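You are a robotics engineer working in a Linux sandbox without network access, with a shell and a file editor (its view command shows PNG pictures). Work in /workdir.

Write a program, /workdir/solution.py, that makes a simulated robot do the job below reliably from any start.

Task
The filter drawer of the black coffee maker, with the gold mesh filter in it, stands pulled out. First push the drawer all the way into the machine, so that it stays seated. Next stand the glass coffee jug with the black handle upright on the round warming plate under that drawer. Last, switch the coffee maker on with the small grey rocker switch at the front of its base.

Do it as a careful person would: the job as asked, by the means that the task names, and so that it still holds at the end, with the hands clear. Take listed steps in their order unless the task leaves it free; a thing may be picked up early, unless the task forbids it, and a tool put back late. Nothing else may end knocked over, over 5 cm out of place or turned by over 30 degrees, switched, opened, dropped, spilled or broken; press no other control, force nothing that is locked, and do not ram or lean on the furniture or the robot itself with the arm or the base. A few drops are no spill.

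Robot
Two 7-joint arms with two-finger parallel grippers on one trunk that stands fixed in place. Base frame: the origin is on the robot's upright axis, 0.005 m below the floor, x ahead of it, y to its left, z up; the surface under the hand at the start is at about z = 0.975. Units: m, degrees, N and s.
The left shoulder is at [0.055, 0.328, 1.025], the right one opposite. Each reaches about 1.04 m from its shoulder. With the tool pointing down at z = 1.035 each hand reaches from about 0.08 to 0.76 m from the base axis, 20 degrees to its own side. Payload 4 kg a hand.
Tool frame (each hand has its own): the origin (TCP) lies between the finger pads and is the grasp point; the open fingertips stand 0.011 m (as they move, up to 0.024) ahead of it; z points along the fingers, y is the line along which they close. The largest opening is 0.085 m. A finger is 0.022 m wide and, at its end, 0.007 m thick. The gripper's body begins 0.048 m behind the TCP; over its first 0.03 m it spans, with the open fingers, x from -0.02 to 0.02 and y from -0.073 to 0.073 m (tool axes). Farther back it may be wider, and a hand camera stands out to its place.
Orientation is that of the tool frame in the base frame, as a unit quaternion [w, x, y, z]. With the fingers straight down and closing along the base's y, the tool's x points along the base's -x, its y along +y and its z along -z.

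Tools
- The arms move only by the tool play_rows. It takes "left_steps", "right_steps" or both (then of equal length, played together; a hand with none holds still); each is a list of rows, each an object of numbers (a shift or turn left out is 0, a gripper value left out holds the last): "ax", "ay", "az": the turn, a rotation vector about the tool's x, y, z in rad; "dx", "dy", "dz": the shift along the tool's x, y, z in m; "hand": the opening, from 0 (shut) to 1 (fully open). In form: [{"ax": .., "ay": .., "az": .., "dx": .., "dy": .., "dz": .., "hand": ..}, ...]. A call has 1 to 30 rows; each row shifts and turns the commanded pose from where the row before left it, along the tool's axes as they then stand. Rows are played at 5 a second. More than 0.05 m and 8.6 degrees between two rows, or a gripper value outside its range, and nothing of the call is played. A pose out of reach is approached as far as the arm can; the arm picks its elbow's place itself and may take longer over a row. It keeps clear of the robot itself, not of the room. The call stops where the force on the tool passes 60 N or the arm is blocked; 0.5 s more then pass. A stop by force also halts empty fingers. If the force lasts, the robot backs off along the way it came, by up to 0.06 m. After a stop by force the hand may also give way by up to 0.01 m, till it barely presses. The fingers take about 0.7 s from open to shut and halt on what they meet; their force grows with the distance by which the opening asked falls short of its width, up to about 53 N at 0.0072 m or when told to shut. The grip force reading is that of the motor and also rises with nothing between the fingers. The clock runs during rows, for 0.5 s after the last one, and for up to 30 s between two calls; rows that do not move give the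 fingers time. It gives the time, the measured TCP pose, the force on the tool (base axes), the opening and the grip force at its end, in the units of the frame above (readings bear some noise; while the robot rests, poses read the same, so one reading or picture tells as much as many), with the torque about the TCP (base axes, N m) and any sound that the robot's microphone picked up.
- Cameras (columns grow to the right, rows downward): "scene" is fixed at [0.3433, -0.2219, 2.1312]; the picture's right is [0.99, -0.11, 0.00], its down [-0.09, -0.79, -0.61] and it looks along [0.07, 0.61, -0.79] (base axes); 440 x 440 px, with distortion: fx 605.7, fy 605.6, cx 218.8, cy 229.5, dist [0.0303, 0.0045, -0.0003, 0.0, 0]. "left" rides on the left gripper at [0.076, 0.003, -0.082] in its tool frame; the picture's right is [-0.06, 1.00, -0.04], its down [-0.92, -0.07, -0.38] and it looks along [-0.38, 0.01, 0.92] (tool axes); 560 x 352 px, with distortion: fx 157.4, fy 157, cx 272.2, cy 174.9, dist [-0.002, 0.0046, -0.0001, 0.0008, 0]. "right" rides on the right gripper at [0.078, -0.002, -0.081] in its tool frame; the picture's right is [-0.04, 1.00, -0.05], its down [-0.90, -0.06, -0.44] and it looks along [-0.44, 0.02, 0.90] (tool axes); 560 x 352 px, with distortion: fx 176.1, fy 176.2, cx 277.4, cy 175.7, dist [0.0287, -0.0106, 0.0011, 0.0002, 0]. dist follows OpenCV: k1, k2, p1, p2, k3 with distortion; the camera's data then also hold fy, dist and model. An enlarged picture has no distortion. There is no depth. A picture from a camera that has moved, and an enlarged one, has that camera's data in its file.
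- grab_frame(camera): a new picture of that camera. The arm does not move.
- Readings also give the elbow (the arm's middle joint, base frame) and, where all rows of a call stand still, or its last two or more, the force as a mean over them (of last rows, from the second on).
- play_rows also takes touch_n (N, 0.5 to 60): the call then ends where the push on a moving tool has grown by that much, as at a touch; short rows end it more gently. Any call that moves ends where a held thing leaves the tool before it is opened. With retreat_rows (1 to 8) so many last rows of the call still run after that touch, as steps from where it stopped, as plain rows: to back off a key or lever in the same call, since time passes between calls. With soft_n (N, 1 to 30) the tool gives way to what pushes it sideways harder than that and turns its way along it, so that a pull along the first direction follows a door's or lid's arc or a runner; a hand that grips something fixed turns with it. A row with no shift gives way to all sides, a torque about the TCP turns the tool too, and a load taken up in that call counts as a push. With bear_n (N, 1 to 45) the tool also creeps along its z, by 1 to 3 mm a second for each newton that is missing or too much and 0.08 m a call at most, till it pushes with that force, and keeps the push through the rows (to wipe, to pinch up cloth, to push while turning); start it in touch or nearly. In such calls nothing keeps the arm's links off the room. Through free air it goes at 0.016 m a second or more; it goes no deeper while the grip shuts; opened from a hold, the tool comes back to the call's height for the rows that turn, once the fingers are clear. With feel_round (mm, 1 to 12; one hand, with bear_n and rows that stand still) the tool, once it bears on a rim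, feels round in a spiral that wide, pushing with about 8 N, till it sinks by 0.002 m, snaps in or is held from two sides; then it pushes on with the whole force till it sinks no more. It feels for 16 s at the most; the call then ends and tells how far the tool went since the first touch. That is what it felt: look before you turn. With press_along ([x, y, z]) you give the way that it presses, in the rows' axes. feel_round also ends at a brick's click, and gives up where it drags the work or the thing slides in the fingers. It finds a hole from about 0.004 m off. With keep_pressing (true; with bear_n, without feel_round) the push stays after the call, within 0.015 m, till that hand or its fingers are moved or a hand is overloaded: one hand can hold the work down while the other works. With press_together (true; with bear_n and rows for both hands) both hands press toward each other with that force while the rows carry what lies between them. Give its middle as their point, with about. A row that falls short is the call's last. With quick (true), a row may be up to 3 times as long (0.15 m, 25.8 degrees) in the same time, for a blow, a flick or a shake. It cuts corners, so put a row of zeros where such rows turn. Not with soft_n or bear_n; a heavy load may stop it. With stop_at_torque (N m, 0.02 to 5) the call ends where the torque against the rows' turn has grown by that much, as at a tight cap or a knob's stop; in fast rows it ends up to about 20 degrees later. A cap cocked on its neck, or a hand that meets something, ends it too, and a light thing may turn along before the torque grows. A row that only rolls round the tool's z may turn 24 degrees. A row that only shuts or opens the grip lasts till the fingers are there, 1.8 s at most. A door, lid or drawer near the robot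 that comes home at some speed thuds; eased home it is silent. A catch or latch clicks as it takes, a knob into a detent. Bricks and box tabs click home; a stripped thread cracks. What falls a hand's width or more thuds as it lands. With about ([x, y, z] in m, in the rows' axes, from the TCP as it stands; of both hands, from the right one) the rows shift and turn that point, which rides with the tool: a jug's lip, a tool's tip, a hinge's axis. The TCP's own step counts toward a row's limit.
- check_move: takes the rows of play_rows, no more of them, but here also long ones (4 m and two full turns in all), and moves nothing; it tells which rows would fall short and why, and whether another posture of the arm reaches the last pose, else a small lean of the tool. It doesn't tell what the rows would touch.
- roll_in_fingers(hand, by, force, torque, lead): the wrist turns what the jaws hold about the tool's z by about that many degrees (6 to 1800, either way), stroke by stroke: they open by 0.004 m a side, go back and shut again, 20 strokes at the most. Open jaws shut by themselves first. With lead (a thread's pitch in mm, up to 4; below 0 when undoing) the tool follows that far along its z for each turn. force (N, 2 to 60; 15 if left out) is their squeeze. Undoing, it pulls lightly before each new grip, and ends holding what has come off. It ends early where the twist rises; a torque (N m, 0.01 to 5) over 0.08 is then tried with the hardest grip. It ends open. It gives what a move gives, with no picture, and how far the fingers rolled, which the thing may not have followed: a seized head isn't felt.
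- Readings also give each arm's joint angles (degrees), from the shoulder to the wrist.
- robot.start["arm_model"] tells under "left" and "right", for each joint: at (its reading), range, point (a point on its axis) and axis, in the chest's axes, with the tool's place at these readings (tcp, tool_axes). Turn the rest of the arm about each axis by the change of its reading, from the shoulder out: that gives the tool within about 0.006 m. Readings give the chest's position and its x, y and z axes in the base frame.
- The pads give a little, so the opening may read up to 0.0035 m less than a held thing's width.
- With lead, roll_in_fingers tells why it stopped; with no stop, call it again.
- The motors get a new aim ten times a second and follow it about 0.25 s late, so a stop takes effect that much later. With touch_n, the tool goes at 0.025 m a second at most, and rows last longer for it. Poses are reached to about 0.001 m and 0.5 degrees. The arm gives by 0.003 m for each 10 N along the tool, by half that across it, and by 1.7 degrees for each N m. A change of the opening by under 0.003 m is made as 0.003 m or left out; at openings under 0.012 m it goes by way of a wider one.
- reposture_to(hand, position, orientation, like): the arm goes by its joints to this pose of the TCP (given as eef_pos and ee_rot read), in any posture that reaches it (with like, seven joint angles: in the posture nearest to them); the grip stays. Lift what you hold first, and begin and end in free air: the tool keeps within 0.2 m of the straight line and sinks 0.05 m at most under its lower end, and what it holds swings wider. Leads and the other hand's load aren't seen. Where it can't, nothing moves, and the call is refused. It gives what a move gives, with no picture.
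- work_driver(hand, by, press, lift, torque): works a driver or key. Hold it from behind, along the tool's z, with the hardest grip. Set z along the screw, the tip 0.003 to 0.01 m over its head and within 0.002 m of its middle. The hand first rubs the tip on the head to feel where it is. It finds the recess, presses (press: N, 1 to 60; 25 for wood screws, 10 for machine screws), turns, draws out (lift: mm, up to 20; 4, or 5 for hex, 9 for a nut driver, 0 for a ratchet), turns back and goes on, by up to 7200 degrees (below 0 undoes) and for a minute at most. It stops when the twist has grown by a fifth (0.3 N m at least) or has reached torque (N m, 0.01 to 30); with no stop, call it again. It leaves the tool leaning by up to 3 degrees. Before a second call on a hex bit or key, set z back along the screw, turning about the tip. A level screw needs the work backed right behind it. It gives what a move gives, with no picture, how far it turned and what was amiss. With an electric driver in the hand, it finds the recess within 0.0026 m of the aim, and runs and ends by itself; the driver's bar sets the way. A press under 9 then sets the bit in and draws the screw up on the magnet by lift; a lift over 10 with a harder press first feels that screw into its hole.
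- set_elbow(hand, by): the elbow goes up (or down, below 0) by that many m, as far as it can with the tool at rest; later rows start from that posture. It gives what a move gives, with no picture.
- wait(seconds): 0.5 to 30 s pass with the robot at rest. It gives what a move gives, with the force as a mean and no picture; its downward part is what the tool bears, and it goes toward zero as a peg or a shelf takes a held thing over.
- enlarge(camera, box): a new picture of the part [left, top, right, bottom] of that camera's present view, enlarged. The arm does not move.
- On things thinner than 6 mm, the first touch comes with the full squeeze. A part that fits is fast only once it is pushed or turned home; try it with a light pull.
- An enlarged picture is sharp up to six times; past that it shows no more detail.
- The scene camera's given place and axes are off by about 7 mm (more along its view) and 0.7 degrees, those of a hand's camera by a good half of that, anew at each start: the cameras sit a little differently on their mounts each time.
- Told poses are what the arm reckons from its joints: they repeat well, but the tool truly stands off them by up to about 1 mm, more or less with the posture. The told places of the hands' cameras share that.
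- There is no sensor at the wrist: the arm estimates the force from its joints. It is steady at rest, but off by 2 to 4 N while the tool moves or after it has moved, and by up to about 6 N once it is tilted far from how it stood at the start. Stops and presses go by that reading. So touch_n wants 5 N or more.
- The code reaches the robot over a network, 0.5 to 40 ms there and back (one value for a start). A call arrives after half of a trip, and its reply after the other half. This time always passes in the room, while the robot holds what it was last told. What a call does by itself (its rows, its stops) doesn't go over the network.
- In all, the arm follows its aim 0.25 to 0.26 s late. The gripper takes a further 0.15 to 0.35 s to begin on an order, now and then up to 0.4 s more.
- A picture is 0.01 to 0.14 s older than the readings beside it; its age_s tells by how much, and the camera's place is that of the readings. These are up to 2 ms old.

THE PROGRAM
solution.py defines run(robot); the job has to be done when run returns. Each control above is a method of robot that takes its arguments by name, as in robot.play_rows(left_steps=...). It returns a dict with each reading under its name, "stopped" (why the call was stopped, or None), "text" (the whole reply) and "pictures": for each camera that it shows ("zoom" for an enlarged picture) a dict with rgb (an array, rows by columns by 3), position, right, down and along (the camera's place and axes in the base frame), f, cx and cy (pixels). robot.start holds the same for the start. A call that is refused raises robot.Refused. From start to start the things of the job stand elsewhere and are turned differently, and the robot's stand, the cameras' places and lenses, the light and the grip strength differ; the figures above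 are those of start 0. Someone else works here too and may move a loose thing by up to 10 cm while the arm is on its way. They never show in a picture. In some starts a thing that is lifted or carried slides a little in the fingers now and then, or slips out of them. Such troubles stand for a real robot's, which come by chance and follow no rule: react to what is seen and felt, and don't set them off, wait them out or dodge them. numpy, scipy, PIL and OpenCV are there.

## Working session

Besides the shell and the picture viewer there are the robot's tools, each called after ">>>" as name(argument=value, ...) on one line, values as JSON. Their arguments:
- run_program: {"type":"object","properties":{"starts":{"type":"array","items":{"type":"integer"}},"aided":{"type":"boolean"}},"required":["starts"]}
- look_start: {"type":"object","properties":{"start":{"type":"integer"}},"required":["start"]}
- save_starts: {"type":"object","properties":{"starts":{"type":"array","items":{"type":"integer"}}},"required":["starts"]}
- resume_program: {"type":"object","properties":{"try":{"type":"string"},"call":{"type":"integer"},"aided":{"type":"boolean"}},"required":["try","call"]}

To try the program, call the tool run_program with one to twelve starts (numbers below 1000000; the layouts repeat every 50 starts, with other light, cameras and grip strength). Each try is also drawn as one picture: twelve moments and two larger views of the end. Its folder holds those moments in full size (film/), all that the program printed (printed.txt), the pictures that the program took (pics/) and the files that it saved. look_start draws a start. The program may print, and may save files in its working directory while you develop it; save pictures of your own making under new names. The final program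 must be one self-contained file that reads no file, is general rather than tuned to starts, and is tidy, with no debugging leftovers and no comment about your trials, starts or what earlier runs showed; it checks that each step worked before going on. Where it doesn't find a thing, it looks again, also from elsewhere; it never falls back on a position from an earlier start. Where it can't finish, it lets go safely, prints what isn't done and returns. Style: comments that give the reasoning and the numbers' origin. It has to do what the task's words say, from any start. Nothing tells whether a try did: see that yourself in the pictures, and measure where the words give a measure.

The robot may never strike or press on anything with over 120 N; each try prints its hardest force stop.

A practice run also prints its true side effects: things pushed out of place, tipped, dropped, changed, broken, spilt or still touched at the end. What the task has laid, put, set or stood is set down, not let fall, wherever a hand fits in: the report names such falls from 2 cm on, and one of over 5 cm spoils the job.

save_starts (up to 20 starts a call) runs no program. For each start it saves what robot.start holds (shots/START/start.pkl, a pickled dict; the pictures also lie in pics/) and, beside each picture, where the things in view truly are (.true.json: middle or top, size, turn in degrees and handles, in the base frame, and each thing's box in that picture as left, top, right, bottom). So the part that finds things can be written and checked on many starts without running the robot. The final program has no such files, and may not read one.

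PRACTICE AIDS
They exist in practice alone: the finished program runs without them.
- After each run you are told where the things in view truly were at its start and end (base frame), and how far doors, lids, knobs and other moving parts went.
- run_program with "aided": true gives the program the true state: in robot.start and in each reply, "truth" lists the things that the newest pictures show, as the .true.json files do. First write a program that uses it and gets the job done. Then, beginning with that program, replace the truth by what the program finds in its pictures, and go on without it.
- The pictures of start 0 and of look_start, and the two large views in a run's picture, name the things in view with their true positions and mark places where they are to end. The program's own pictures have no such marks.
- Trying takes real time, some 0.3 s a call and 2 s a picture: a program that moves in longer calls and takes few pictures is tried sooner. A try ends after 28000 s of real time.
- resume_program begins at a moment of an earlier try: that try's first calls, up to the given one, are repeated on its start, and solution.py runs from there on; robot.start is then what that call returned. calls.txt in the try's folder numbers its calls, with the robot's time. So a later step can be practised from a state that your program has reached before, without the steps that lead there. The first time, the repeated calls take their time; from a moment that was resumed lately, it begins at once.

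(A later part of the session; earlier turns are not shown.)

>>> run_program(starts=[25,75,125,34,84,23], aided=true)

```text
start 25: the program ran to its end; ended at 73 s after 48 calls; force stops 1, the hardest at 82 N; side effects: none; picture: runs/007_start25/film.png
truly, at the start (base frame, m): filter drawer middle [0.587, 0.423, 1.221], slid to 0.1156 (shut 0.0, open 0.131); coffee carafe middle [0.488, 0.422, 1.042], turned -98.0 degrees; coffee maker switch middle [0.633, 0.423, 0.989], turned to -12.0 degrees (shut -12.0, open 12.0); floral pot lid middle [0.504, 0.121, 1.074], turned -90.0 degrees; mesh coffee filter middle [0.609, 0.423, 1.237], turned -90.0 degrees; glass turntable plate middle [0.521, -0.119, 1.04], turned -90.0 degrees; dishwasher latch middle [0.326, -0.348, 0.85], slid to 0.0 (shut 0.0, open 0.058); glass turntable plate middle [0.521, -0.115, 1.028], turned -90.0 degrees; plastic bowl lid middle [0.709, -0.406, 1.108], turned 90.0 degrees; stemless wine glass middle [0.704, -0.283, 1.03], turned -90.0 degrees; water tank middle [0.73, 0.301, 1.11], turned -90.0 degrees; baking sheet middle [0.52, -0.018, 1.009], turned -88.0 degrees; dish rack middle [0.689, -0.523, 1.046], turned -90.0 degrees; drying mat middle [0.546, -0.037, 0.971], turned -90.0 degrees; baking sheet middle [0.52, -0.014, 0.997], turned -90.0 degrees; baking sheet middle [0.52, -0.01, 0.985], turned -92.0 degrees
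truly, at the end (base frame, m): filter drawer middle [0.702, 0.423, 1.221], slid to 0.0004 (shut 0.0, open 0.131); coffee carafe middle [0.542, 0.375, 1.042], turned -138.0 degrees; coffee maker switch middle [0.633, 0.423, 0.989], turned to -12.0 degrees (shut -12.0, open 12.0); glass turntable plate middle [0.521, -0.119, 1.04], turned -90.0 degrees; dishwasher latch middle [0.326, -0.348, 0.85], slid to 0.0 (shut 0.0, open 0.058); glass turntable plate middle [0.521, -0.115, 1.029], turned -90.0 degrees; floral pot lid middle [0.504, 0.121, 1.074], turned -90.0 degrees; water tank middle [0.73, 0.301, 1.11], turned -90.0 degrees; plastic bowl lid middle [0.709, -0.406, 1.108], turned 90.0 degrees; stemless wine glass middle [0.704, -0.283, 1.03], turned -90.0 degrees; baking sheet middle [0.52, -0.018, 1.009], turned -88.0 degrees; dish rack middle [0.689, -0.523, 1.046], turned -90.0 degrees; drying mat middle [0.546, -0.037, 0.971], turned -90.0 degrees; baking sheet middle [0.52, -0.014, 0.997], turned -90.0 degrees; baking sheet middle [0.52, -0.01, 0.985], turned -92.0 degrees; round storage lid middle [0.655, -0.594, 1.06], turned -90.0 degrees
truly, parts that move: filter drawer slides from 0 (shut) to 131 (open) mm: 115.6 at the start, 0.4 to 115.6 on the way, 0.4 at the end; coffee maker switch turns from -12 (shut) to 12 (open) degrees: -12 at the start, -12 to -12 on the way, -12 at the end; dishwasher latch slides from 0 (shut) to 58 (open) mm: 0 at the start, 0 to 0 on the way, 0 at the end; towel drawer slides from 0 (shut) to 399 (open) mm: 0 at the start, 0 to 0 on the way, 0 at the end
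 0.14 -0.02] 0.0433 0.0 None 
top    t 39.5 tilt 0 yaw -97.0 foot 0.000 h [ 0.037 -0.005 -0.101] F [ 1.1  1.2 -0.3] [-0.25  0.35 -0.27] 0.0433 0.2 None 
at     t 42.7 tilt 0 yaw -97.0 foot 0.000 h [-0.021  0.004 -0.056] F [ 0.7  1.6 -1.7] [-0.48 -0.08  0.14] 0.0429 0.1 None 
shut   t 44.2 tilt 0 yaw -97.0 foot 0.000 h [-0.022  0.002 -0.056] F [ 0.4  0.1 -1. ] [-0.01  0.17 -0.08] 0.0144 25.3 None 
lift   t 45.1 tilt 1 yaw -97.0 foot 0.016 h [-0.023  0.002 -0.056] F [-0.4  0.8 -4.1] [ 0.07  0.12 -0.22] 0.0144 25.5 None 
mv     t 47.0 tilt 1 yaw -97.0 foot 0.017 h [-0.021  0.002 -0.057] F [ 2.5  0.1 -4.4] [ 0.    0.34 -0.06] 0.0144 26.3 None 
mv     t 49.0 tilt 0 yaw -97.0 foot 0.018 h [-0.022  0.002 -0.056] F [ 2.   0.2 -4.5] [ 0.08  0.41 -0.01] 0.0144 25.7 None 
mv     t 50.9 tilt 0 yaw -97.0 foot 0.016 h [-0.022  0.002 -0.056] F [-0.2 -0.7 -4. ] [-0.06  0.1  -0.01] 0.0144 26.4 None 
mv     t 52.9 tilt 1 yaw -97.0 foot 0.015 h [-0.023  0.002 -0.057] F [ 0.4  1.5 -4.4] [ 0.    0.22 -0.01] 0.0144 25.6 None 
open   t 55.4 tilt 0 yaw -97.0 foot 0.000 h [-0.022  0.002 -0.057] F [ 0.3 -0.5 -1.1] [ 0.16 -0.18 -0.03] 0.0429 0.0 None 
rim    t 56.4 tilt 0 yaw -97.0 foot 0.000 h [-0.022  0.001 -0.125] F [ 0.1  0.5 -1.5] [-0.12  0.09 -0.13] 0.0429 0.0 None 
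at     t 60.3 tilt 0 yaw -97.0 foot -0.001 h [-0.054 -0.016 -0.086] F [-1.9  1.4 45.4] [-0.51  0.05 -0.02] 0.0451 15.5 None 
shut   t 61.1 tilt 0 yaw -99.0 foot 0.000 h [-0.051 -0.01  -0.088] F [ 0.8 -0.5 10. ] [-0.15  0.01 -0.19] 0.0289 2.9 stopped in row 1 (left hand): the force on the tool passed its limit at 82 N (the readings are from after the stop); the commanded pose is now the measured one 
lift   t 61.8 tilt 0 yaw -97.0 foot 0.000 h [-0.045 -0.001 -0.089] F [ 1.2 -1.  23.5] [-0.19 -0.11 -0.15] 0.0 16.2 None 
mv     t 63.6 tilt 0 yaw -97.0 foot 0.000 h [-0.045 -0.    -0.089] F [-4.3  1.1 37.3] [-0.33 -0.19  0.01] 0.0 16.2 None 
mv     t 65.5 tilt 2 yaw -111.0 foot -0.001 h [ 0.065  0.008 -0.062] F [ 1.6 -0.6 -1.8] [ 0.12  0.28 -0.15] 0.0 20.9 stopped in row 6 (left hand): the held thing left the tool; the commanded pose is now the measured one 
mv     t 67.6 tilt 0 yaw -138.0 foot 0.000 h [ 0.048  0.049 -0.082] F [-0.2  0.5  0.5] [-0.1  -0.03 -0.1 ] 0.0 20.3 None 
mv     t 69.4 tilt 0 yaw -138.0 foot 0.000 h [ 0.078  0.049 -0.081] F [ 1.3  0.2 -1. ] [-0.04  0.24 -0.17] 0.0 20.5 None 
open   t 72.0 tilt 0 yaw -138.0 foot 0.000 h [ 0.077  0.049 -0.064] F [-0.4  1.2 -0.4] [-0.2  -0.17 -0.21] 0.0425 0.1 None

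start 75: the program ran to its end; ended at 73 s after 48 calls; force stops 0; side effects: none; picture: runs/007_start75/film.png
truly, at the start (base frame, m): filter drawer middle [0.587, 0.423, 1.221], slid to 0.1156 (shut 0.0, open 0.131); coffee carafe middle [0.488, 0.422, 1.042], turned -98.0 degrees; coffee maker switch middle [0.633, 0.423, 0.989], turned to -12.0 degrees (shut -12.0, open 12.0); floral pot lid middle [0.504, 0.121, 1.074], turned -90.0 degrees; mesh coffee filter middle [0.609, 0.423, 1.237], turned -90.0 degrees; glass turntable plate middle [0.521, -0.119, 1.04], turned -90.0 degrees; dishwasher latch middle [0.326, -0.348, 0.85], slid to 0.0 (shut 0.0, open 0.058); glass turntable plate middle [0.521, -0.115, 1.028], turned -90.0 degrees; plastic bowl lid middle [0.709, -0.406, 1.108], turned 90.0 degrees; stemless wine glass middle [0.704, -0.283, 1.03], turned -90.0 degrees; water tank middle [0.73, 0.301, 1.11], turned -90.0 degrees; baking sheet middle [0.52, -0.018, 1.009], turned -88.0 degrees; dish rack middle [0.689, -0.523, 1.046], turned -90.0 degrees; drying mat middle [0.546, -0.037, 0.971], turned -90.0 degrees; baking sheet middle [0.52, -0.014, 0.997], turned -90.0 degrees; baking sheet middle [0.52, -0.01, 0.985], turned -92.0 degrees
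truly, at the end (base frame, m): filter drawer middle [0.702, 0.423, 1.221], slid to 0.0 (shut 0.0, open 0.131); coffee carafe middle [0.507, 0.421, 1.042], turned -121.0 degrees; coffee maker switch middle [0.633, 0.423, 0.989], turned to -12.0 degrees (shut -12.0, open 12.0); glass turntable plate middle [0.521, -0.119, 1.04], turned -90.0 degrees; dishwasher latch middle [0.326, -0.348, 0.85], slid to 0.0 (shut 0.0, open 0.058); glass turntable plate middle [0.521, -0.115, 1.028], turned -90.0 degrees; water tank middle [0.73, 0.301, 1.11], turned -90.0 degrees; plastic bowl lid middle [0.709, -0.406, 1.108], turned 90.0 degrees; coffee maker middle [0.762, 0.385, 1.147], turned -90.0 degrees; stemless wine glass middle [0.704, -0.283, 1.03], turned -90.0 degrees; floral pot lid middle [0.504, 0.121, 1.074], turned -90.0 degrees; baking sheet middle [0.52, -0.018, 1.009], turned -88.0 degrees; dish rack middle [0.689, -0.523, 1.046], turned -90.0 degrees; drying mat middle [0.546, -0.037, 0.971], turned -90.0 degrees; baking sheet middle [0.52, -0.014, 0.997], turned -90.0 degrees; baking sheet middle [0.52, -0.01, 0.985], turned -92.0 degrees
truly, parts that move: filter drawer slides from 0 (shut) to 131 (open) mm: 115.6 at the start, -0 to 115.6 on the way, 0 at the end; coffee maker switch turns from -12 (shut) to 12 (open) degrees: -12 at the start, -12 to -12 on the way, -12 at the end; dishwasher latch slides from 0 (shut) to 58 (open) mm: 0 at the start, 0 to 0 on the way, 0 at the end; towel drawer slides from 0 (shut) to 399 (open) mm: 0 at the start, 0 to 0 on the way, 0 at the end
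2] F [ 0.5 -0.3 -1.8] [ 0.06  0.24 -0.03] 0.0144 39.9 None 
open   t 38.3 tilt 0 yaw -97.0 foot 0.000 h [ 0.001 -0.    -0.041] F [ 0.1 -0.6  1.7] [0.   0.2  0.08] 0.0428 0.0 None 
top    t 39.2 tilt 0 yaw -97.0 foot 0.000 h [ 0.039 -0.004 -0.1  ] F [ 1.3 -0.7  1.4] [0.   0.26 0.01] 0.0428 0.0 None 
at     t 42.1 tilt 0 yaw -97.0 foot 0.000 h [-0.022  0.003 -0.056] F [-0.4  0.3  0.7] [ 0.02 -0.04 -0.22] 0.0428 0.1 None 
shut   t 43.6 tilt 0 yaw -97.0 foot 0.000 h [-0.023  0.003 -0.056] F [ 0.4  0.  -0.4] [ 0.03  0.16 -0.12] 0.0144 39.6 None 
lift   t 44.6 tilt 1 yaw -97.0 foot 0.015 h [-0.023  0.003 -0.055] F [-0.7 -0.8 -3.5] [ 0.18  0.22 -0.36] 0.0144 39.9 None 
mv     t 46.6 tilt 0 yaw -97.0 foot 0.017 h [-0.022  0.002 -0.056] F [-0.7  0.1 -3.2] [-0.04  0.11 -0.1 ] 0.0144 39.7 None 
mv     t 48.5 tilt 1 yaw -97.0 foot 0.016 h [-0.022  0.003 -0.055] F [ 0.1  0.1 -2.4] [0.07 0.26 0.01] 0.0144 39.8 None 
mv     t 50.4 tilt 0 yaw -97.0 foot 0.017 h [-0.022  0.002 -0.056] F [-0.2  0.9 -1. ] [-0.14  0.14  0.02] 0.0144 39.6 None 
mv     t 52.3 tilt 1 yaw -97.0 foot 0.017 h [-0.022  0.003 -0.056] F [ 2.   0.9 -1.5] [-0.23  0.48 -0.07] 0.0144 39.9 None 
open   t 54.9 tilt 0 yaw -97.0 foot 0.000 h [-0.022  0.003 -0.055] F [1.6 1.1 2. ] [-0.04  0.28  0.08] 0.0424 0.2 None 
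rim    t 55.8 tilt 0 yaw -97.0 foot 0.000 h [-0.022  0.002 -0.127] F [ 1.   0.9 -1.7] [-0.02 -0.05  0.1 ] 0.0424 0.1 None 
at     t 59.1 tilt 0 yaw -97.0 foot -0.001 h [-0.052 -0.014 -0.087] F [-2.4  0.2 42.3] [-0.78 -0.28 -0.11] 0.042 14.3 None 
shut   t 60.4 tilt 0 yaw -99.0 foot 0.000 h [-0.044 -0.006 -0.047] F [-0.4  0.4  8.8] [-0.03  0.17 -0.07] 0.0828 5.5 None 
lift   t 61.7 tilt 0 yaw -121.0 foot 0.000 h [-0.023  0.013 -0.06 ] F [ 0.6  0.2 -0.7] [ 0.27  0.12 -0.1 ] 0.0389 0.2 stopped in row 3 (left hand): the held thing left the tool; the commanded pose is now the measured one 
mv     t 63.8 tilt 1 yaw -122.0 foot 0.019 h [-0.021  0.014 -0.062] F [ 0.4  0.  -2.9] [-0.01 -0.04 -0.11] 0.0144 40.0 None 
mv     t 65.7 tilt 2 yaw -122.0 foot 0.019 h [-0.021  0.013 -0.062] F [ 0.9  0.3 -2.3] [ 0.21  0.28 -0.16] 0.0144 39.5 None 
mv     t 67.7 tilt 2 yaw -122.0 foot 0.019 h [-0.02   0.013 -0.062] F [-1.1 -0.5 -4.2] [ 0.13 -0.1  -0.02] 0.0144 40.1 None 
mv     t 69.4 tilt 1 yaw -122.0 foot 0.019 h [-0.021  0.014 -0.062] F [ 0.1 -0.1 -1.8] [ 0.21  0.27 -0.09] 0.0144 39.7 None 
open   t 71.9 tilt 0 yaw -121.0 foot 0.000 h [-0.027  0.011 -0.065] F [-1.1  0.   0.3] [ 0.   -0.1  -0.01] 0.0424 0.1 None

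start 125: the program ran to its end; ended at 72 s after 48 calls; force stops 2, the hardest at 90 N; side effects: carafe tipped; picture: runs/007_start125/film.png
truly, at the start (base frame, m): filter drawer middle [0.587, 0.423, 1.221], slid to 0.1156 (shut 0.0, open 0.131); coffee carafe middle [0.488, 0.422, 1.042], turned -98.0 degrees; coffee maker switch middle [0.633, 0.423, 0.989], turned to -12.0 degrees (shut -12.0, open 12.0); floral pot lid middle [0.504, 0.121, 1.074], turned -90.0 degrees; mesh coffee filter middle [0.609, 0.423, 1.237], turned -90.0 degrees; glass turntable plate middle [0.521, -0.119, 1.04], turned -90.0 degrees; dishwasher latch middle [0.326, -0.348, 0.85], slid to 0.0 (shut 0.0, open 0.058); glass turntable plate middle [0.521, -0.115, 1.028], turned -90.0 degrees; plastic bowl lid middle [0.709, -0.406, 1.108], turned 90.0 degrees; stemless wine glass middle [0.704, -0.283, 1.03], turned -90.0 degrees; water tank middle [0.73, 0.301, 1.11], turned -90.0 degrees; baking sheet middle [0.52, -0.018, 1.009], turned -88.0 degrees; dish rack middle [0.689, -0.523, 1.046], turned -90.0 degrees; drying mat middle [0.546, -0.037, 0.971], turned -90.0 degrees; baking sheet middle [0.52, -0.014, 0.997], turned -90.0 degrees; baking sheet middle [0.52, -0.01, 0.985], turned -92.0 degrees
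truly, at the end (base frame, m): filter drawer middle [0.702, 0.423, 1.221], slid to 0.0 (shut 0.0, open 0.131); coffee carafe middle [0.556, 0.404, 1.045], turned -80.0 degrees; glass turntable plate middle [0.521, -0.119, 1.04], turned -90.0 degrees; dishwasher latch middle [0.326, -0.348, 0.85], slid to 0.0 (shut 0.0, open 0.058); glass turntable plate middle [0.521, -0.115, 1.028], turned -90.0 degrees; water tank middle [0.73, 0.301, 1.11], turned -90.0 degrees; plastic bowl lid middle [0.709, -0.406, 1.108], turned 90.0 degrees; coffee maker middle [0.762, 0.385, 1.147], turned -90.0 degrees; stemless wine glass middle [0.704, -0.283, 1.03], turned -90.0 degrees; floral pot lid middle [0.504, 0.121, 1.074], turned -90.0 degrees; baking sheet middle [0.52, -0.018, 1.009], turned -88.0 degrees; dish rack middle [0.689, -0.523, 1.046], turned -90.0 degrees; drying mat middle [0.546, -0.037, 0.971], turned -90.0 degrees; baking sheet middle [0.52, -0.014, 0.997], turned -90.0 degrees; baking sheet middle [0.52, -0.01, 0.985], turned -92.0 degrees; wooden drain board middle [0.694, -0.521, 0.974], turned -90.0 degrees
truly, parts that move: filter drawer slides from 0 (shut) to 131 (open) mm: 115.6 at the start, -0 to 115.6 on the way, 0 at the end; coffee maker switch turns from -12 (shut) to 12 (open) degrees: -12 at the start, -12 to -12 on the way, -12 at the end; dishwasher latch slides from 0 (shut) to 58 (open) mm: 0 at the start, 0 to 0 on the way, 0 at the end; towel drawer slides from 0 (shut) to 399 (open) mm: 0 at the start, 0 to 0 on the way, 0 at the end

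top    t 40.5 tilt 0 yaw -98.0 foot 0.000 h [ 0.039 -0.004 -0.1  ] F [ 1.9 -0.3  0.6] [-0.16  0.31 -0.06] 0.0429 0.1 None 
at     t 43.6 tilt 0 yaw -98.0 foot 0.000 h [-0.021  0.004 -0.056] F [0.7 0.1 0.4] [-0.06  0.22  0.32] 0.0429 0.1 None 
shut   t 44.9 tilt 0 yaw -98.0 foot 0.000 h [-0.022  0.003 -0.057] F [ 1.9 -0.2  0.5] [-0.11  0.29  0.19] 0.0143 52.7 None 
lift   t 45.8 tilt 0 yaw -98.0 foot 0.016 h [-0.021  0.003 -0.057] F [ 1.2 -1.4 -3.1] [0.18 0.37 0.03] 0.0143 52.4 None 
mv     t 47.6 tilt 0 yaw -98.0 foot 0.016 h [-0.021  0.003 -0.057] F [ 0.  -0.8 -0.6] [0.04 0.31 0.07] 0.0143 52.3 None 
mv     t 49.5 tilt 0 yaw -98.0 foot 0.017 h [-0.021  0.003 -0.057] F [ 2.3 -0.3 -1.5] [0.17 0.61 0.05] 0.0143 52.3 None 
mv     t 51.2 tilt 0 yaw -98.0 foot 0.017 h [-0.021  0.003 -0.057] F [ 0.7 -0.2 -2.2] [-0.04  0.38  0.18] 0.0143 52.8 None 
mv     t 53.1 tilt 0 yaw -98.0 foot 0.016 h [-0.021  0.003 -0.057] F [ 1.4 -0.4 -2.5] [0.15 0.38 0.06] 0.0143 52.8 None 
open   t 55.7 tilt 0 yaw -98.0 foot 0.000 h [-0.022  0.003 -0.056] F [ 1.8 -1.7  0.6] [0.24 0.21 0.11] 0.0424 0.0 None 
rim    t 56.6 tilt 0 yaw -98.0 foot 0.000 h [-0.021  0.003 -0.126] F [0.1 0.8 0.5] [-0.17  0.04  0.08] 0.0424 0.1 None 
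at     t 59.9 tilt 0 yaw -98.0 foot 0.000 h [-0.054 -0.016 -0.086] F [-3.7  1.4 43.6] [-0.58 -0.02  0.01] 0.0432 14.7 None 
shut   t 60.7 tilt 0 yaw -97.0 foot 0.000 h [-0.051 -0.015 -0.089] F [ 1.5 -0.3  8. ] [0.16 0.45 0.04] 0.0 42.7 stopped in row 1 (left hand): the force on the tool passed its limit at 90 N (the readings are from after the stop); the commanded pose is now the measured one 
lift   t 61.4 tilt 1 yaw -97.0 foot -0.001 h [-0.051 -0.015 -0.089] F [ 2.5  0.7 17.8] [-0.31  0.09  0.09] 0.0 42.7 None 
mv     t 63.4 tilt 0 yaw -97.0 foot 0.000 h [-0.051 -0.015 -0.089] F [-6.1 -0.9 33.4] [-0.27 -0.01 -0.03] 0.0 43.0 None 
mv     t 65.1 tilt 10 yaw -97.0 foot -0.012 h [-0.039 -0.018 -0.098] F [-3.2  5.  41.6] [ 0.21 -0.13  0.15] 0.0 43.0 None 
mv     t 66.8 tilt 0 yaw -97.0 foot -0.001 h [-0.052 -0.015 -0.089] F [-6.   5.9 54.8] [-0.23 -0.14  0.26] 0.0 42.9 None 
mv     t 68.3 tilt 0 yaw -104.0 foot 0.000 h [-0.035 -0.002 -0.087] F [0.6 0.  0.7] [-0.08  0.13  0.06] 0.0 38.5 stopped in row 5 (left hand): the force on the tool passed its limit at 62 N (the readings are from after the stop); the commanded pose is now the measured one 
open   t 71.2 tilt 37 yaw -80.0 foot -0.043 h [ 0.024 -0.063 -0.095] F [ 0.9  0.2 -0.7] [-0.02 -0.02  0.09] 0.0429 0.1 None

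start 34: the program ran to its end; ended at 72 s after 48 calls; force stops 1, the hardest at 72 N; side effects: none; picture: runs/007_start34/film.png
truly, at the start (base frame, m): filter drawer middle [0.569, 0.481, 1.091], slid to 0.1167 (shut 0.0, open 0.119); coffee carafe middle [0.46, 0.43, 0.929], turned -96.0 degrees; warming plate top [0.708, 0.494, 0.9], turned -85.0 degrees; coffee maker switch middle [0.622, 0.486, 0.881], turned to -12.0 degrees (shut -12.0, open 12.0); mesh coffee filter middle [0.589, 0.482, 1.105], turned -85.0 degrees; glass turntable plate middle [0.565, -0.012, 0.927], turned -85.0 degrees; glass turntable plate middle [0.565, -0.008, 0.917], turned -85.0 degrees; floral pot lid middle [0.53, 0.204, 0.961], turned -85.0 degrees; baking sheet middle [0.557, 0.079, 0.9], turned -83.0 degrees; baking sheet middle [0.556, 0.083, 0.888], turned -85.0 degrees; baking sheet middle [0.556, 0.086, 0.877], turned -87.0 degrees; drying mat middle [0.582, 0.064, 0.864], turned -85.0 degrees
truly, at the end (base frame, m): filter drawer middle [0.685, 0.492, 1.091], slid to 0.0 (shut 0.0, open 0.119); coffee carafe middle [0.544, 0.426, 0.929], turned -75.0 degrees; warming plate top [0.708, 0.494, 0.9], turned -85.0 degrees; coffee maker switch middle [0.623, 0.486, 0.881], turned to -12.0 degrees (shut -12.0, open 12.0); mesh coffee filter middle [0.705, 0.494, 1.105], turned -85.0 degrees; floral pot lid middle [0.53, 0.204, 0.961], turned -85.0 degrees; water tank middle [0.72, 0.384, 0.99], turned -85.0 degrees; coffee maker middle [0.742, 0.463, 1.024], turned -85.0 degrees; glass turntable plate middle [0.565, -0.012, 0.927], turned -85.0 degrees; glass turntable plate middle [0.565, -0.008, 0.917], turned -85.0 degrees; baking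 sheet middle [0.557, 0.079, 0.9], turned -83.0 degrees; baking sheet middle [0.556, 0.083, 0.888], turned -85.0 degrees; baking sheet middle [0.556, 0.086, 0.877], turned -87.0 degrees; little wooden sign middle [0.775, 0.251, 0.946], turned -85.0 degrees; drying mat middle [0.582, 0.064, 0.864], turned -85.0 degrees; towel drawer middle [0.532, 0.316, 0.675], slid to 0.0 (shut 0.0, open 0.361)
truly, parts that move: filter drawer slides from 0 (shut) to 119 (open) mm: 116.7 at the start, -0 to 116.7 on the way, 0 at the end; coffee maker switch turns from -12 (shut) to 12 (open) degrees: -12 at the start, -12 to -12 on the way, -12 at the end; towel drawer slides from 0 (shut) to 361 (open) mm: 0 at the start, 0 to 0 on the way, 0 at the end
.7 -1.9 -1. ] [ 0.13 -0.11  0.19] 0.042 0.0 None 
top    t 39.5 tilt 0 yaw -96.0 foot 0.000 h [ 0.037 -0.003 -0.097] F [ 0.6 -0.6 -0.7] [-0.03 -0.15  0.07] 0.042 0.0 None 
at     t 42.4 tilt 0 yaw -96.0 foot 0.000 h [-0.02   0.004 -0.051] F [-0.2 -0.1 -0.7] [-0.1  -0.06  0.12] 0.042 0.0 None 
shut   t 43.9 tilt 0 yaw -96.0 foot 0.000 h [-0.019  0.003 -0.051] F [-0.1 -1.   0.3] [ 0.05 -0.15  0.06] 0.0127 85.9 None 
lift   t 44.8 tilt 0 yaw -96.0 foot 0.018 h [-0.019  0.002 -0.051] F [ 0.9 -1.1 -4.1] [ 0.05  0.2  -0.02] 0.0127 86.0 None 
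mv     t 46.7 tilt 0 yaw -96.0 foot 0.018 h [-0.019  0.003 -0.051] F [-1.3 -1.2 -4.1] [ 0.16 -0.1   0.02] 0.0127 85.4 None 
mv     t 48.7 tilt 0 yaw -96.0 foot 0.018 h [-0.019  0.003 -0.051] F [ 1.  -1.5 -2.6] [0.17 0.17 0.02] 0.0127 85.9 None 
mv     t 50.4 tilt 0 yaw -96.0 foot 0.017 h [-0.019  0.002 -0.051] F [-0.7 -0.7 -2.6] [ 0.11  0.05 -0.09] 0.0127 85.6 None 
mv     t 52.3 tilt 1 yaw -96.0 foot 0.018 h [-0.019  0.002 -0.051] F [-0.9 -2.  -4. ] [ 0.24 -0.07  0.02] 0.0127 85.5 None 
open   t 54.9 tilt 0 yaw -96.0 foot 0.000 h [-0.019  0.002 -0.051] F [0.8 0.1 0.3] [-0.23  0.05  0.07] 0.0428 0.0 None 
rim    t 55.9 tilt 0 yaw -96.0 foot 0.000 h [-0.019  0.003 -0.121] F [ 0.8 -0.9 -1.5] [ 0.09  0.02 -0.08] 0.0428 0.2 None 
at     t 58.5 tilt 0 yaw -96.0 foot 0.000 h [-0.047 -0.015 -0.081] F [-3.8 -1.  39.7] [-0.41 -0.06 -0.06] 0.0444 14.9 None 
shut   t 59.5 tilt 0 yaw -97.0 foot 0.000 h [-0.043 -0.009 -0.084] F [ 0.5 -2.4  8.7] [ 0.02 -0.15  0.04] 0.0236 1.2 stopped in row 1 (left hand): the force on the tool passed its limit at 72 N (the readings are from after the stop); the commanded pose is now the measured one 
lift   t 60.2 tilt 1 yaw -98.0 foot -0.001 h [-0.038 -0.001 -0.084] F [ 1.5 -1.8 20.1] [-0.03 -0.25 -0.1 ] 0.0 67.3 None 
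mv     t 61.9 tilt 0 yaw -98.0 foot 0.000 h [-0.039 -0.002 -0.083] F [-3.9 -0.8 34.5] [-0.33 -0.23 -0.01] 0.0 75.1 None 
mv     t 63.8 tilt 1 yaw -96.0 foot 0.000 h [ 0.036 -0.017 -0.055] F [ 0.  -1.1  0. ] [0.12 0.04 0.01] 0.0 62.5 stopped in row 6 (left hand): the held thing left the tool; the commanded pose is now the measured one 
mv     t 65.9 tilt 0 yaw -75.0 foot 0.000 h [ 0.006 -0.047 -0.077] F [-0.3 -1.3 -0.8] [ 0.11 -0.18 -0.1 ] 0.0 62.7 None 
mv     t 68.0 tilt 0 yaw -75.0 foot 0.000 h [ 0.036 -0.048 -0.076] F [0.9 0.4 0.1] [-0.07  0.   -0.1 ] 0.0 62.4 None 
open   t 70.5 tilt 0 yaw -75.0 foot 0.000 h [ 0.036 -0.048 -0.058] F [ 0.2 -1.   0.4] [ 0.11 -0.1  -0.03] 0.042 0.0 None

start 84: the program ran to its end; ended at 74 s after 48 calls; force stops 1, the hardest at 76 N; side effects: carafe tipped; picture: runs/007_start84/film.png
truly, at the start (base frame, m): filter drawer middle [0.569, 0.48, 1.091], slid to 0.1167 (shut 0.0, open 0.119); coffee carafe middle [0.46, 0.43, 0.929], turned -96.0 degrees; warming plate top [0.708, 0.494, 0.9], turned -85.0 degrees; coffee maker switch middle [0.623, 0.486, 0.881], turned to -12.0 degrees (shut -12.0, open 12.0); mesh coffee filter middle [0.589, 0.482, 1.105], turned -85.0 degrees; glass turntable plate middle [0.565, -0.012, 0.927], turned -85.0 degrees; glass turntable plate middle [0.565, -0.008, 0.917], turned -85.0 degrees; floral pot lid middle [0.53, 0.204, 0.961], turned -85.0 degrees; baking sheet middle [0.557, 0.079, 0.9], turned -83.0 degrees; baking sheet middle [0.556, 0.082, 0.888], turned -85.0 degrees; baking sheet middle [0.556, 0.086, 0.877], turned -87.0 degrees; drying mat middle [0.582, 0.063, 0.864], turned -85.0 degrees
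truly, at the end (base frame, m): filter drawer middle [0.685, 0.491, 1.091], slid to 0.0 (shut 0.0, open 0.119); coffee carafe middle [0.529, 0.407, 0.91], turned -93.0 degrees; warming plate top [0.708, 0.494, 0.9], turned -85.0 degrees; coffee maker switch middle [0.623, 0.486, 0.881], turned to -12.0 degrees (shut -12.0, open 12.0); mesh coffee filter middle [0.704, 0.493, 1.105], turned -85.0 degrees; floral pot lid middle [0.53, 0.204, 0.961], turned -85.0 degrees; water tank middle [0.72, 0.384, 0.99], turned -85.0 degrees; coffee maker middle [0.742, 0.462, 1.024], turned -85.0 degrees; glass turntable plate middle [0.565, -0.012, 0.927], turned -85.0 degrees; glass turntable plate middle [0.565, -0.008, 0.917], turned -85.0 degrees; baking sheet middle [0.557, 0.079, 0.9], turned -83.0 degrees; baking sheet middle [0.556, 0.082, 0.888], turned -85.0 degrees; baking sheet middle [0.556, 0.086, 0.877], turned -87.0 degrees; little wooden sign middle [0.775, 0.251, 0.946], turned -85.0 degrees; drying mat middle [0.582, 0.063, 0.864], turned -85.0 degrees; towel drawer middle [0.532, 0.316, 0.675], slid to 0.0 (shut 0.0, open 0.361)
truly, parts that move: filter drawer slides from 0 (shut) to 119 (open) mm: 116.7 at the start, -0 to 116.7 on the way, 0 at the end; coffee maker switch turns from -12 (shut) to 12 (open) degrees: -12 at the start, -12 to -12 on the way, -12 at the end; towel drawer slides from 0 (shut) to 361 (open) mm: 0 at the start, 0 to 0 on the way, 0 at the end
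1.8  1.2 -0.5] [-0.15 -0.21  0.07] 0.0424 0.1 None 
top    t 41.5 tilt 0 yaw -97.0 foot 0.000 h [ 0.038 -0.003 -0.097] F [ 0.7  0.6 -0.1] [ 0.02  0.21 -0.03] 0.0424 0.0 None 
at     t 44.4 tilt 0 yaw -97.0 foot 0.000 h [-0.019  0.003 -0.051] F [ 0.9 -0.9  2.2] [0.05 0.21 0.17] 0.0424 0.0 None 
shut   t 45.6 tilt 0 yaw -98.0 foot 0.000 h [-0.019  0.003 -0.051] F [ 1.  -1.3  1.6] [0.11 0.05 0.11] 0.0132 24.0 None 
lift   t 46.7 tilt 1 yaw -97.0 foot 0.017 h [-0.019  0.003 -0.051] F [-0.2  0.  -3.9] [0.12 0.17 0.03] 0.0132 23.7 None 
mv     t 48.4 tilt 0 yaw -98.0 foot 0.017 h [-0.02   0.003 -0.051] F [ 0.9 -0.3 -1.8] [-0.05  0.31  0.04] 0.0132 23.4 None 
mv     t 50.1 tilt 0 yaw -97.0 foot 0.018 h [-0.019  0.003 -0.051] F [ 3.2  0.6 -2.6] [-0.08  0.61  0.09] 0.0132 23.8 None 
mv     t 51.9 tilt 0 yaw -97.0 foot 0.018 h [-0.02   0.003 -0.052] F [-1.   1.3 -2.9] [-0.26  0.05  0.  ] 0.0128 24.0 None 
mv     t 53.6 tilt 1 yaw -97.0 foot 0.017 h [-0.019  0.003 -0.051] F [ 2.7 -0.4 -3. ] [0.11 0.6  0.11] 0.0128 23.8 None 
open   t 56.2 tilt 0 yaw -97.0 foot 0.000 h [-0.019  0.003 -0.05 ] F [ 0.7 -0.3  2.3] [0.   0.13 0.02] 0.0424 0.1 None 
rim    t 57.9 tilt 0 yaw -97.0 foot 0.000 h [-0.019  0.002 -0.12 ] F [ 0.  -0.8  0.5] [ 0.08  0.05 -0.07] 0.0424 0.1 None 
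at     t 61.2 tilt 0 yaw -97.0 foot 0.000 h [-0.047 -0.013 -0.08 ] F [ 0.5  0.1 38.4] [-0.58 -0.12 -0.01] 0.046 17.1 None 
shut   t 62.1 tilt 0 yaw -100.0 foot 0.000 h [-0.048 -0.012 -0.082] F [ 2.  -0.1  7.2] [-0.25  0.3   0.04] 0.0359 0.1 stopped in row 1 (left hand): the force on the tool passed its limit at 76 N (the readings are from after the stop); the commanded pose is now the measured one 
lift   t 63.3 tilt 0 yaw -99.0 foot 0.000 h [-0.039  0.002 -0.083] F [ 2.6  0.  18.3] [-0.3   0.15  0.07] 0.0 14.1 None 
mv     t 65.0 tilt 0 yaw -99.0 foot 0.000 h [-0.039  0.002 -0.083] F [-2.9  0.1 30.7] [-0.11 -0.33  0.05] 0.0 13.8 None 
mv     t 66.6 tilt 96 yaw -70.0 foot -0.043 h [ 0.087  0.029 -0.114] F [ 2.4 -1.5  0.9] [ 0.23  0.33 -0.01] 0.0 19.5 stopped in row 6 (left hand): the held thing left the tool; the commanded pose is now the measured one 
mv     t 68.5 tilt 90 yaw -93.0 foot -0.047 h [ 0.056  0.012 -0.144] F [ 0. -1.  0.] [ 0.11  0.09 -0.05] 0.0 18.9 None 
mv     t 70.4 tilt 90 yaw -93.0 foot -0.047 h [ 0.087  0.01  -0.143] F [ 2.9 -0.8 -0.7] [0.1  0.46 0.05] 0.0 20.2 None 
open   t 73.1 tilt 90 yaw -93.0 foot -0.047 h [ 0.086  0.011 -0.126] F [ 0.9 -0.6 -0.1] [0.06 0.13 0.15] 0.0428 0.0 None

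start 23: the program ran to its end; ended at 74 s after 48 calls; force stops 7, the hardest at 72 N; side effects: none; picture: runs/007_start23/film.png
truly, at the start (base frame, m): filter drawer middle [0.67, 0.375, 1.107], slid to 0.1145 (shut 0.0, open 0.119); coffee carafe middle [0.521, 0.399, 0.945], turned -106.0 degrees; warming plate top [0.807, 0.37, 0.916], turned -92.0 degrees; coffee maker switch middle [0.721, 0.373, 0.896], turned to -12.0 degrees (shut -12.0, open 12.0); dishwasher latch middle [0.415, -0.316, 0.77], slid to 0.0 (shut 0.0, open 0.052); glass turntable plate middle [0.6, -0.114, 0.944], turned -92.0 degrees; glass turntable plate middle [0.6, -0.111, 0.933], turned -92.0 degrees; plastic bowl lid middle [0.758, -0.388, 1.004], turned 98.0 degrees; round storage lid middle [0.708, -0.547, 0.96], turned -92.0 degrees; stemless wine glass middle [0.76, -0.278, 0.934], turned -92.0 degrees; dish rack middle [0.739, -0.487, 0.944], turned -92.0 degrees; dishwasher stop button middle [0.393, -0.24, 0.7], slid to -0.0 (shut 0.0, open 0.003); baking sheet middle [0.603, -0.023, 0.916], turned -91.0 degrees; dishwasher hot wash button middle [0.394, -0.208, 0.7], slid to -0.0 (shut 0.0, open 0.003)
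truly, at the end (base frame, m): filter drawer middle [0.784, 0.371, 1.107], slid to 0.0 (shut 0.0, open 0.119); coffee carafe middle [0.566, 0.434, 0.945], turned -118.0 degrees; warming plate top [0.807, 0.37, 0.916], turned -92.0 degrees; coffee maker switch middle [0.721, 0.373, 0.896], turned to -12.0 degrees (shut -12.0, open 12.0); water tank middle [0.805, 0.26, 1.006], turned -92.0 degrees; floral pot lid middle [0.593, 0.106, 0.978], turned -92.0 degrees; coffee maker middle [0.837, 0.335, 1.04], turned -92.0 degrees; dishwasher latch middle [0.415, -0.316, 0.77], slid to 0.0 (shut 0.0, open 0.052); glass turntable plate middle [0.6, -0.114, 0.944], turned -92.0 degrees; glass turntable plate middle [0.6, -0.111, 0.933], turned -92.0 degrees; towel drawer middle [0.609, 0.216, 0.689], slid to 0.0 (shut 0.0, open 0.363); plastic bowl lid middle [0.758, -0.388, 1.004], turned 98.0 degrees; little wooden sign middle [0.842, 0.12, 0.968], turned -92.0 degrees; round storage lid middle [0.708, -0.547, 0.96], turned -92.0 degrees; stemless wine glass middle [0.76, -0.278, 0.934], turned -92.0 degrees; dishwasher stop button middle [0.393, -0.24, 0.7], slid to -0.0 (shut 0.0, open 0.003)
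truly, parts that move: filter drawer slides from 0 (shut) to 119 (open) mm: 114.5 at the start, -0 to 114.5 on the way, 0 at the end; coffee maker switch turns from -12 (shut) to 12 (open) degrees: -12 at the start, -12 to -12 on the way, -12 at the end; dishwasher latch slides from 0 (shut) to 52 (open) mm: 0 at the start, 0 to 0 on the way, 0 at the end; dishwasher stop button slides from 0 (shut) to 3 (open) mm: -0 at the start, -0 to -0 on the way, -0 at the end; dishwasher hot wash button slides from 0 (shut) to 3 (open) mm: -0 at the start, -0 to -0 on the way, -0 at the end; towel drawer slides from 0 (shut) to 363 (open) mm: 0 at the start, 0 to 0 on the way, 0 at the end
 is now the measured one 
mv     t 53.6 tilt 0 yaw -120.0 foot 0.000 h [ 0.017  0.076 -0.057] F [-0.9 -1.1  0.3] [ 0.2  -0.17  0.13] 0.0 39.7 stopped in row 2 (left hand): the arm was blocked (forearm on something outside); the commanded pose is now the measured one 
mv     t 54.6 tilt 0 yaw -120.0 foot 0.000 h [ 0.014  0.073 -0.059] F [ 0.2 -0.7 -0.4] [0.01 0.01 0.14] 0.0 39.4 stopped in row 3 (left hand): the arm was blocked; the commanded pose is now the measured one 
open   t 56.5 tilt 0 yaw -120.0 foot 0.000 h [ 0.01   0.065 -0.059] F [ 0.2 -0.4 -1.3] [ 0.   -0.05  0.1 ] 0.0423 0.0 stopped in row 2 (left hand): the arm was blocked; the commanded pose is now the measured one 
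rim    t 57.4 tilt 0 yaw -120.0 foot 0.000 h [ 0.01   0.061 -0.062] F [ 0.8 -0.8  0.1] [0.26 0.17 0.08] 0.0423 0.1 stopped in row 2 (left hand): the arm was blocked; the commanded pose is now the measured one 
at     t 59.7 tilt 0 yaw -120.0 foot 0.000 h [-0.052  0.023 -0.113] F [ 0.   1.9 -1.9] [-0.09 -0.05 -0.05] 0.0423 0.0 stopped in row 3 (left hand): the force on the tool passed its limit at 71 N (the readings are from after the stop); the commanded pose is now the measured one 
shut   t 61.2 tilt 0 yaw -121.0 foot 0.000 h [-0.037  0.046 -0.083] F [ -9.7 -38.5  31.2] [5.31 0.01 2.46] 0.0 38.8 None 
lift   t 62.1 tilt 0 yaw -118.0 foot 0.000 h [-0.04   0.045 -0.084] F [-0.5 -1.   3.2] [ 0.12  0.06 -0.06] 0.0 38.9 stopped in row 2 (left hand): the force on the tool passed its limit at 72 N (the readings are from after the stop); the commanded pose is now the measured one 
mv     t 64.6 tilt 0 yaw -115.0 foot 0.000 h [-0.041  0.044 -0.083] F [-27.5 -46.2  11.5] [ 4.83 -2.97  4.56] 0.0 39.4 None 
mv     t 65.8 tilt 0 yaw -112.0 foot 0.000 h [-0.044  0.043 -0.084] F [ 0.1 -2.   3.7] [ 0.1   0.11 -0.05] 0.0 38.8 stopped in row 3 (left hand): the force on the tool passed its limit at 62 N (the readings are from after the stop); the commanded pose is now the measured one 
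mv     t 67.9 tilt 0 yaw -113.0 foot 0.000 h [-0.038  0.045 -0.084] F [ 0.1 -0.2  3.4] [0.01 0.13 0.03] 0.0 38.8 stopped in row 7 (left hand): the force on the tool passed its limit at 62 N (the readings are from after the stop); the commanded pose is now the measured one 
mv     t 70.0 tilt 5 yaw -114.0 foot -0.006 h [-0.035  0.048 -0.085] F [ 12.4 -39.9  13.3] [3.74 0.89 0.71] 0.0 39.5 None 
open   t 73.1 tilt 0 yaw -118.0 foot 0.000 h [-0.025  0.057 -0.076] F [  6.8 -48.   27.8] [7.08 1.67 1.44] 0.0435 0.1 None
```

```bash
cd /workdir && for s in 25 84 23; do echo == $s; cut -c1-75,125-200 runs/007_start$s/printed.txt | head -21 | grep -v "^at\|^shut"; done
```

```text
== 25
bar58  t 7.8 tilt 0 yaw -98.0 foot 0.000 h [-0.022  0.012 -0.198] F [ 2.3  
lift   t 12.9 tilt 0 yaw -98.0 foot 0.000 h [-0.048 -0.064 -0.04 ] F [ 1.1 
mv     t 14.8 tilt 0 yaw -98.0 foot 0.000 h [-0.079 -0.064 -0.039] F [ 1.2 
mv     t 16.8 tilt 0 yaw -98.0 foot 0.000 h [-0.049 -0.064 -0.04 ] F [ 0.6 
mv     t 18.5 tilt 0 yaw -98.0 foot 0.000 h [-0.079 -0.064 -0.039] F [ 0.3 
mv     t 20.4 tilt 0 yaw -98.0 foot 0.000 h [-0.048 -0.064 -0.039] F [0.4 0
open   t 23.0 tilt 0 yaw -98.0 foot 0.000 h [-0.049 -0.064 -0.021] F [ 1.4 
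bend   t 24.0 tilt 0 yaw -98.0 foot 0.000 h [-0.012 -0.068 -0.081] F [ 0.1 
lift   t 28.8 tilt 1 yaw -98.0 foot 0.016 h [ 0.    -0.001 -0.041] F [ 1.5 
mv     t 30.6 tilt 0 yaw -98.0 foot 0.017 h [ 0.001 -0.001 -0.042] F [-0.4 
mv     t 32.3 tilt 1 yaw -98.0 foot 0.016 h [ 0.    -0.    -0.041] F [ 0.4 
mv     t 34.0 tilt 0 yaw -98.0 foot 0.017 h [ 0.    -0.001 -0.041] F [-0.4 
mv     t 36.0 tilt 0 yaw -98.0 foot 0.017 h [ 0.001 -0.001 -0.041] F [ 0.9 
open   t 38.5 tilt 0 yaw -97.0 foot 0.000 h [ 0.    -0.001 -0.042] F [-0.3 
top    t 39.5 tilt 0 yaw -97.0 foot 0.000 h [ 0.037 -0.005 -0.101] F [ 1.1 
== 84
bar58  t 9.0 tilt 0 yaw -96.0 foot 0.000 h [-0.055 -0.029 -0.179] F [-0.3  
lift   t 15.3 tilt 7 yaw -96.0 foot -0.001 h [ 0.006  0.001 -0.02 ] F [-0.5
mv     t 17.2 tilt 7 yaw -96.0 foot 0.000 h [ 0.005  0.    -0.02 ] F [-2.7 
mv     t 19.1 tilt 7 yaw -96.0 foot 0.000 h [ 0.005  0.001 -0.02 ] F [ 0.4 
mv     t 21.1 tilt 7 yaw -96.0 foot -0.001 h [ 0.005  0.    -0.02 ] F [-2.3
mv     t 23.0 tilt 8 yaw -96.0 foot -0.001 h [ 0.005  0.001 -0.02 ] F [ 1.4
open   t 25.5 tilt 0 yaw -96.0 foot 0.000 h [ 0.005  0.001 -0.019] F [-0.8 
bend   t 26.5 tilt 0 yaw -96.0 foot 0.000 h [ 0.042 -0.003 -0.08 ] F [ 0.2 
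lift   t 30.9 tilt 1 yaw -97.0 foot 0.015 h [ 0.     0.    -0.038] F [ 0.5 
mv     t 32.6 tilt 0 yaw -97.0 foot 0.017 h [ 0.001  0.001 -0.039] F [-0.6 
mv     t 34.3 tilt 0 yaw -97.0 foot 0.018 h [ 0.001  0.001 -0.038] F [ 2.  
mv     t 36.2 tilt 0 yaw -97.0 foot 0.017 h [ 0.     0.001 -0.038] F [-1.2 
mv     t 37.9 tilt 0 yaw -97.0 foot 0.017 h [ 0.001  0.001 -0.038] F [ 1.6 
open   t 40.5 tilt 0 yaw -97.0 foot 0.000 h [ 0.001  0.    -0.037] F [-1.8 
top    t 41.5 tilt 0 yaw -97.0 foot 0.000 h [ 0.038 -0.003 -0.097] F [ 0.7 
== 23
bar58  t 9.8 tilt 0 yaw -106.0 foot 0.000 h [-0.086  0.038 -0.179] F [ 0.1 
lift   t 14.1 tilt 0 yaw -106.0 foot 0.000 h [ 0.004  0.009 -0.097] F [-0.3row 2 (left hand): the arm was blocked; the commanded pose is now the measur
mv     t 15.1 tilt 0 yaw -106.0 foot 0.000 h [ 0.001  0.009 -0.094] F [ 0.1row 3 (left hand): the arm was blocked; the commanded pose is now the measur
mv     t 17.4 tilt 0 yaw -106.0 foot 0.000 h [ 0.001  0.022 -0.082] F [ 0.8row 5 (left hand): the arm was blocked; the commanded pose is now the measur
mv     t 20.9 tilt 0 yaw -113.0 foot 0.000 h [-0.012  0.04  -0.055] F [ 1.4in row 11 (left hand): the arm was blocked (forearm on something outside); t
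mv     t 23.7 tilt 0 yaw -113.0 foot 0.000 h [ 0.004  0.044 -0.045] F [-0.1row 8 (left hand): the arm was blocked (forearm on something outside); the c
open   t 27.6 tilt 0 yaw -120.0 foot 0.000 h [ 0.012  0.052 -0.028] F [-0.1n row 1 (left hand): the arm was blocked (forearm on something outside); the
bend   t 28.6 tilt 0 yaw -120.0 foot 0.000 h [ 0.031  0.043 -0.05 ] F [ 0.8n row 2 (left hand): the arm was blocked; the commanded pose is now the meas
lift   t 34.0 tilt 0 yaw -120.0 foot 0.000 h [ 0.03   0.068 -0.049] F [-0.7in row 4 (left hand): the arm was blocked (forearm on something outside); th
mv     t 35.1 tilt 0 yaw -120.0 foot 0.000 h [ 0.03   0.07  -0.049] F [-0.2row 3 (left hand): the arm was blocked (forearm on something outside); the c
mv     t 37.1 tilt 0 yaw -120.0 foot 0.000 h [ 0.032  0.085 -0.049] F [ 1. row 4 (left hand): the arm was blocked (forearm on something outside); the c
mv     t 39.6 tilt 0 yaw -120.0 foot 0.000 h [ 0.023  0.089 -0.051] F [ 0.3row 6 (left hand): the arm was blocked (forearm on something outside); the c
mv     t 42.2 tilt 0 yaw -120.0 foot 0.000 h [ 0.022  0.094 -0.052] F [ 0.6row 7 (left hand): the arm was blocked (forearm on something outside); the c
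open   t 46.5 tilt 0 yaw -120.0 foot 0.000 h [ 0.018  0.097 -0.048] F [ 0. n row 3 (left hand): the arm was blocked (forearm on something outside); the
top    t 47.4 tilt 0 yaw -120.0 foot 0.000 h [ 0.02   0.085 -0.054] F [ 0.1d in row 2 (left hand): the force on the tool passed its limit at 60 N (the 
```

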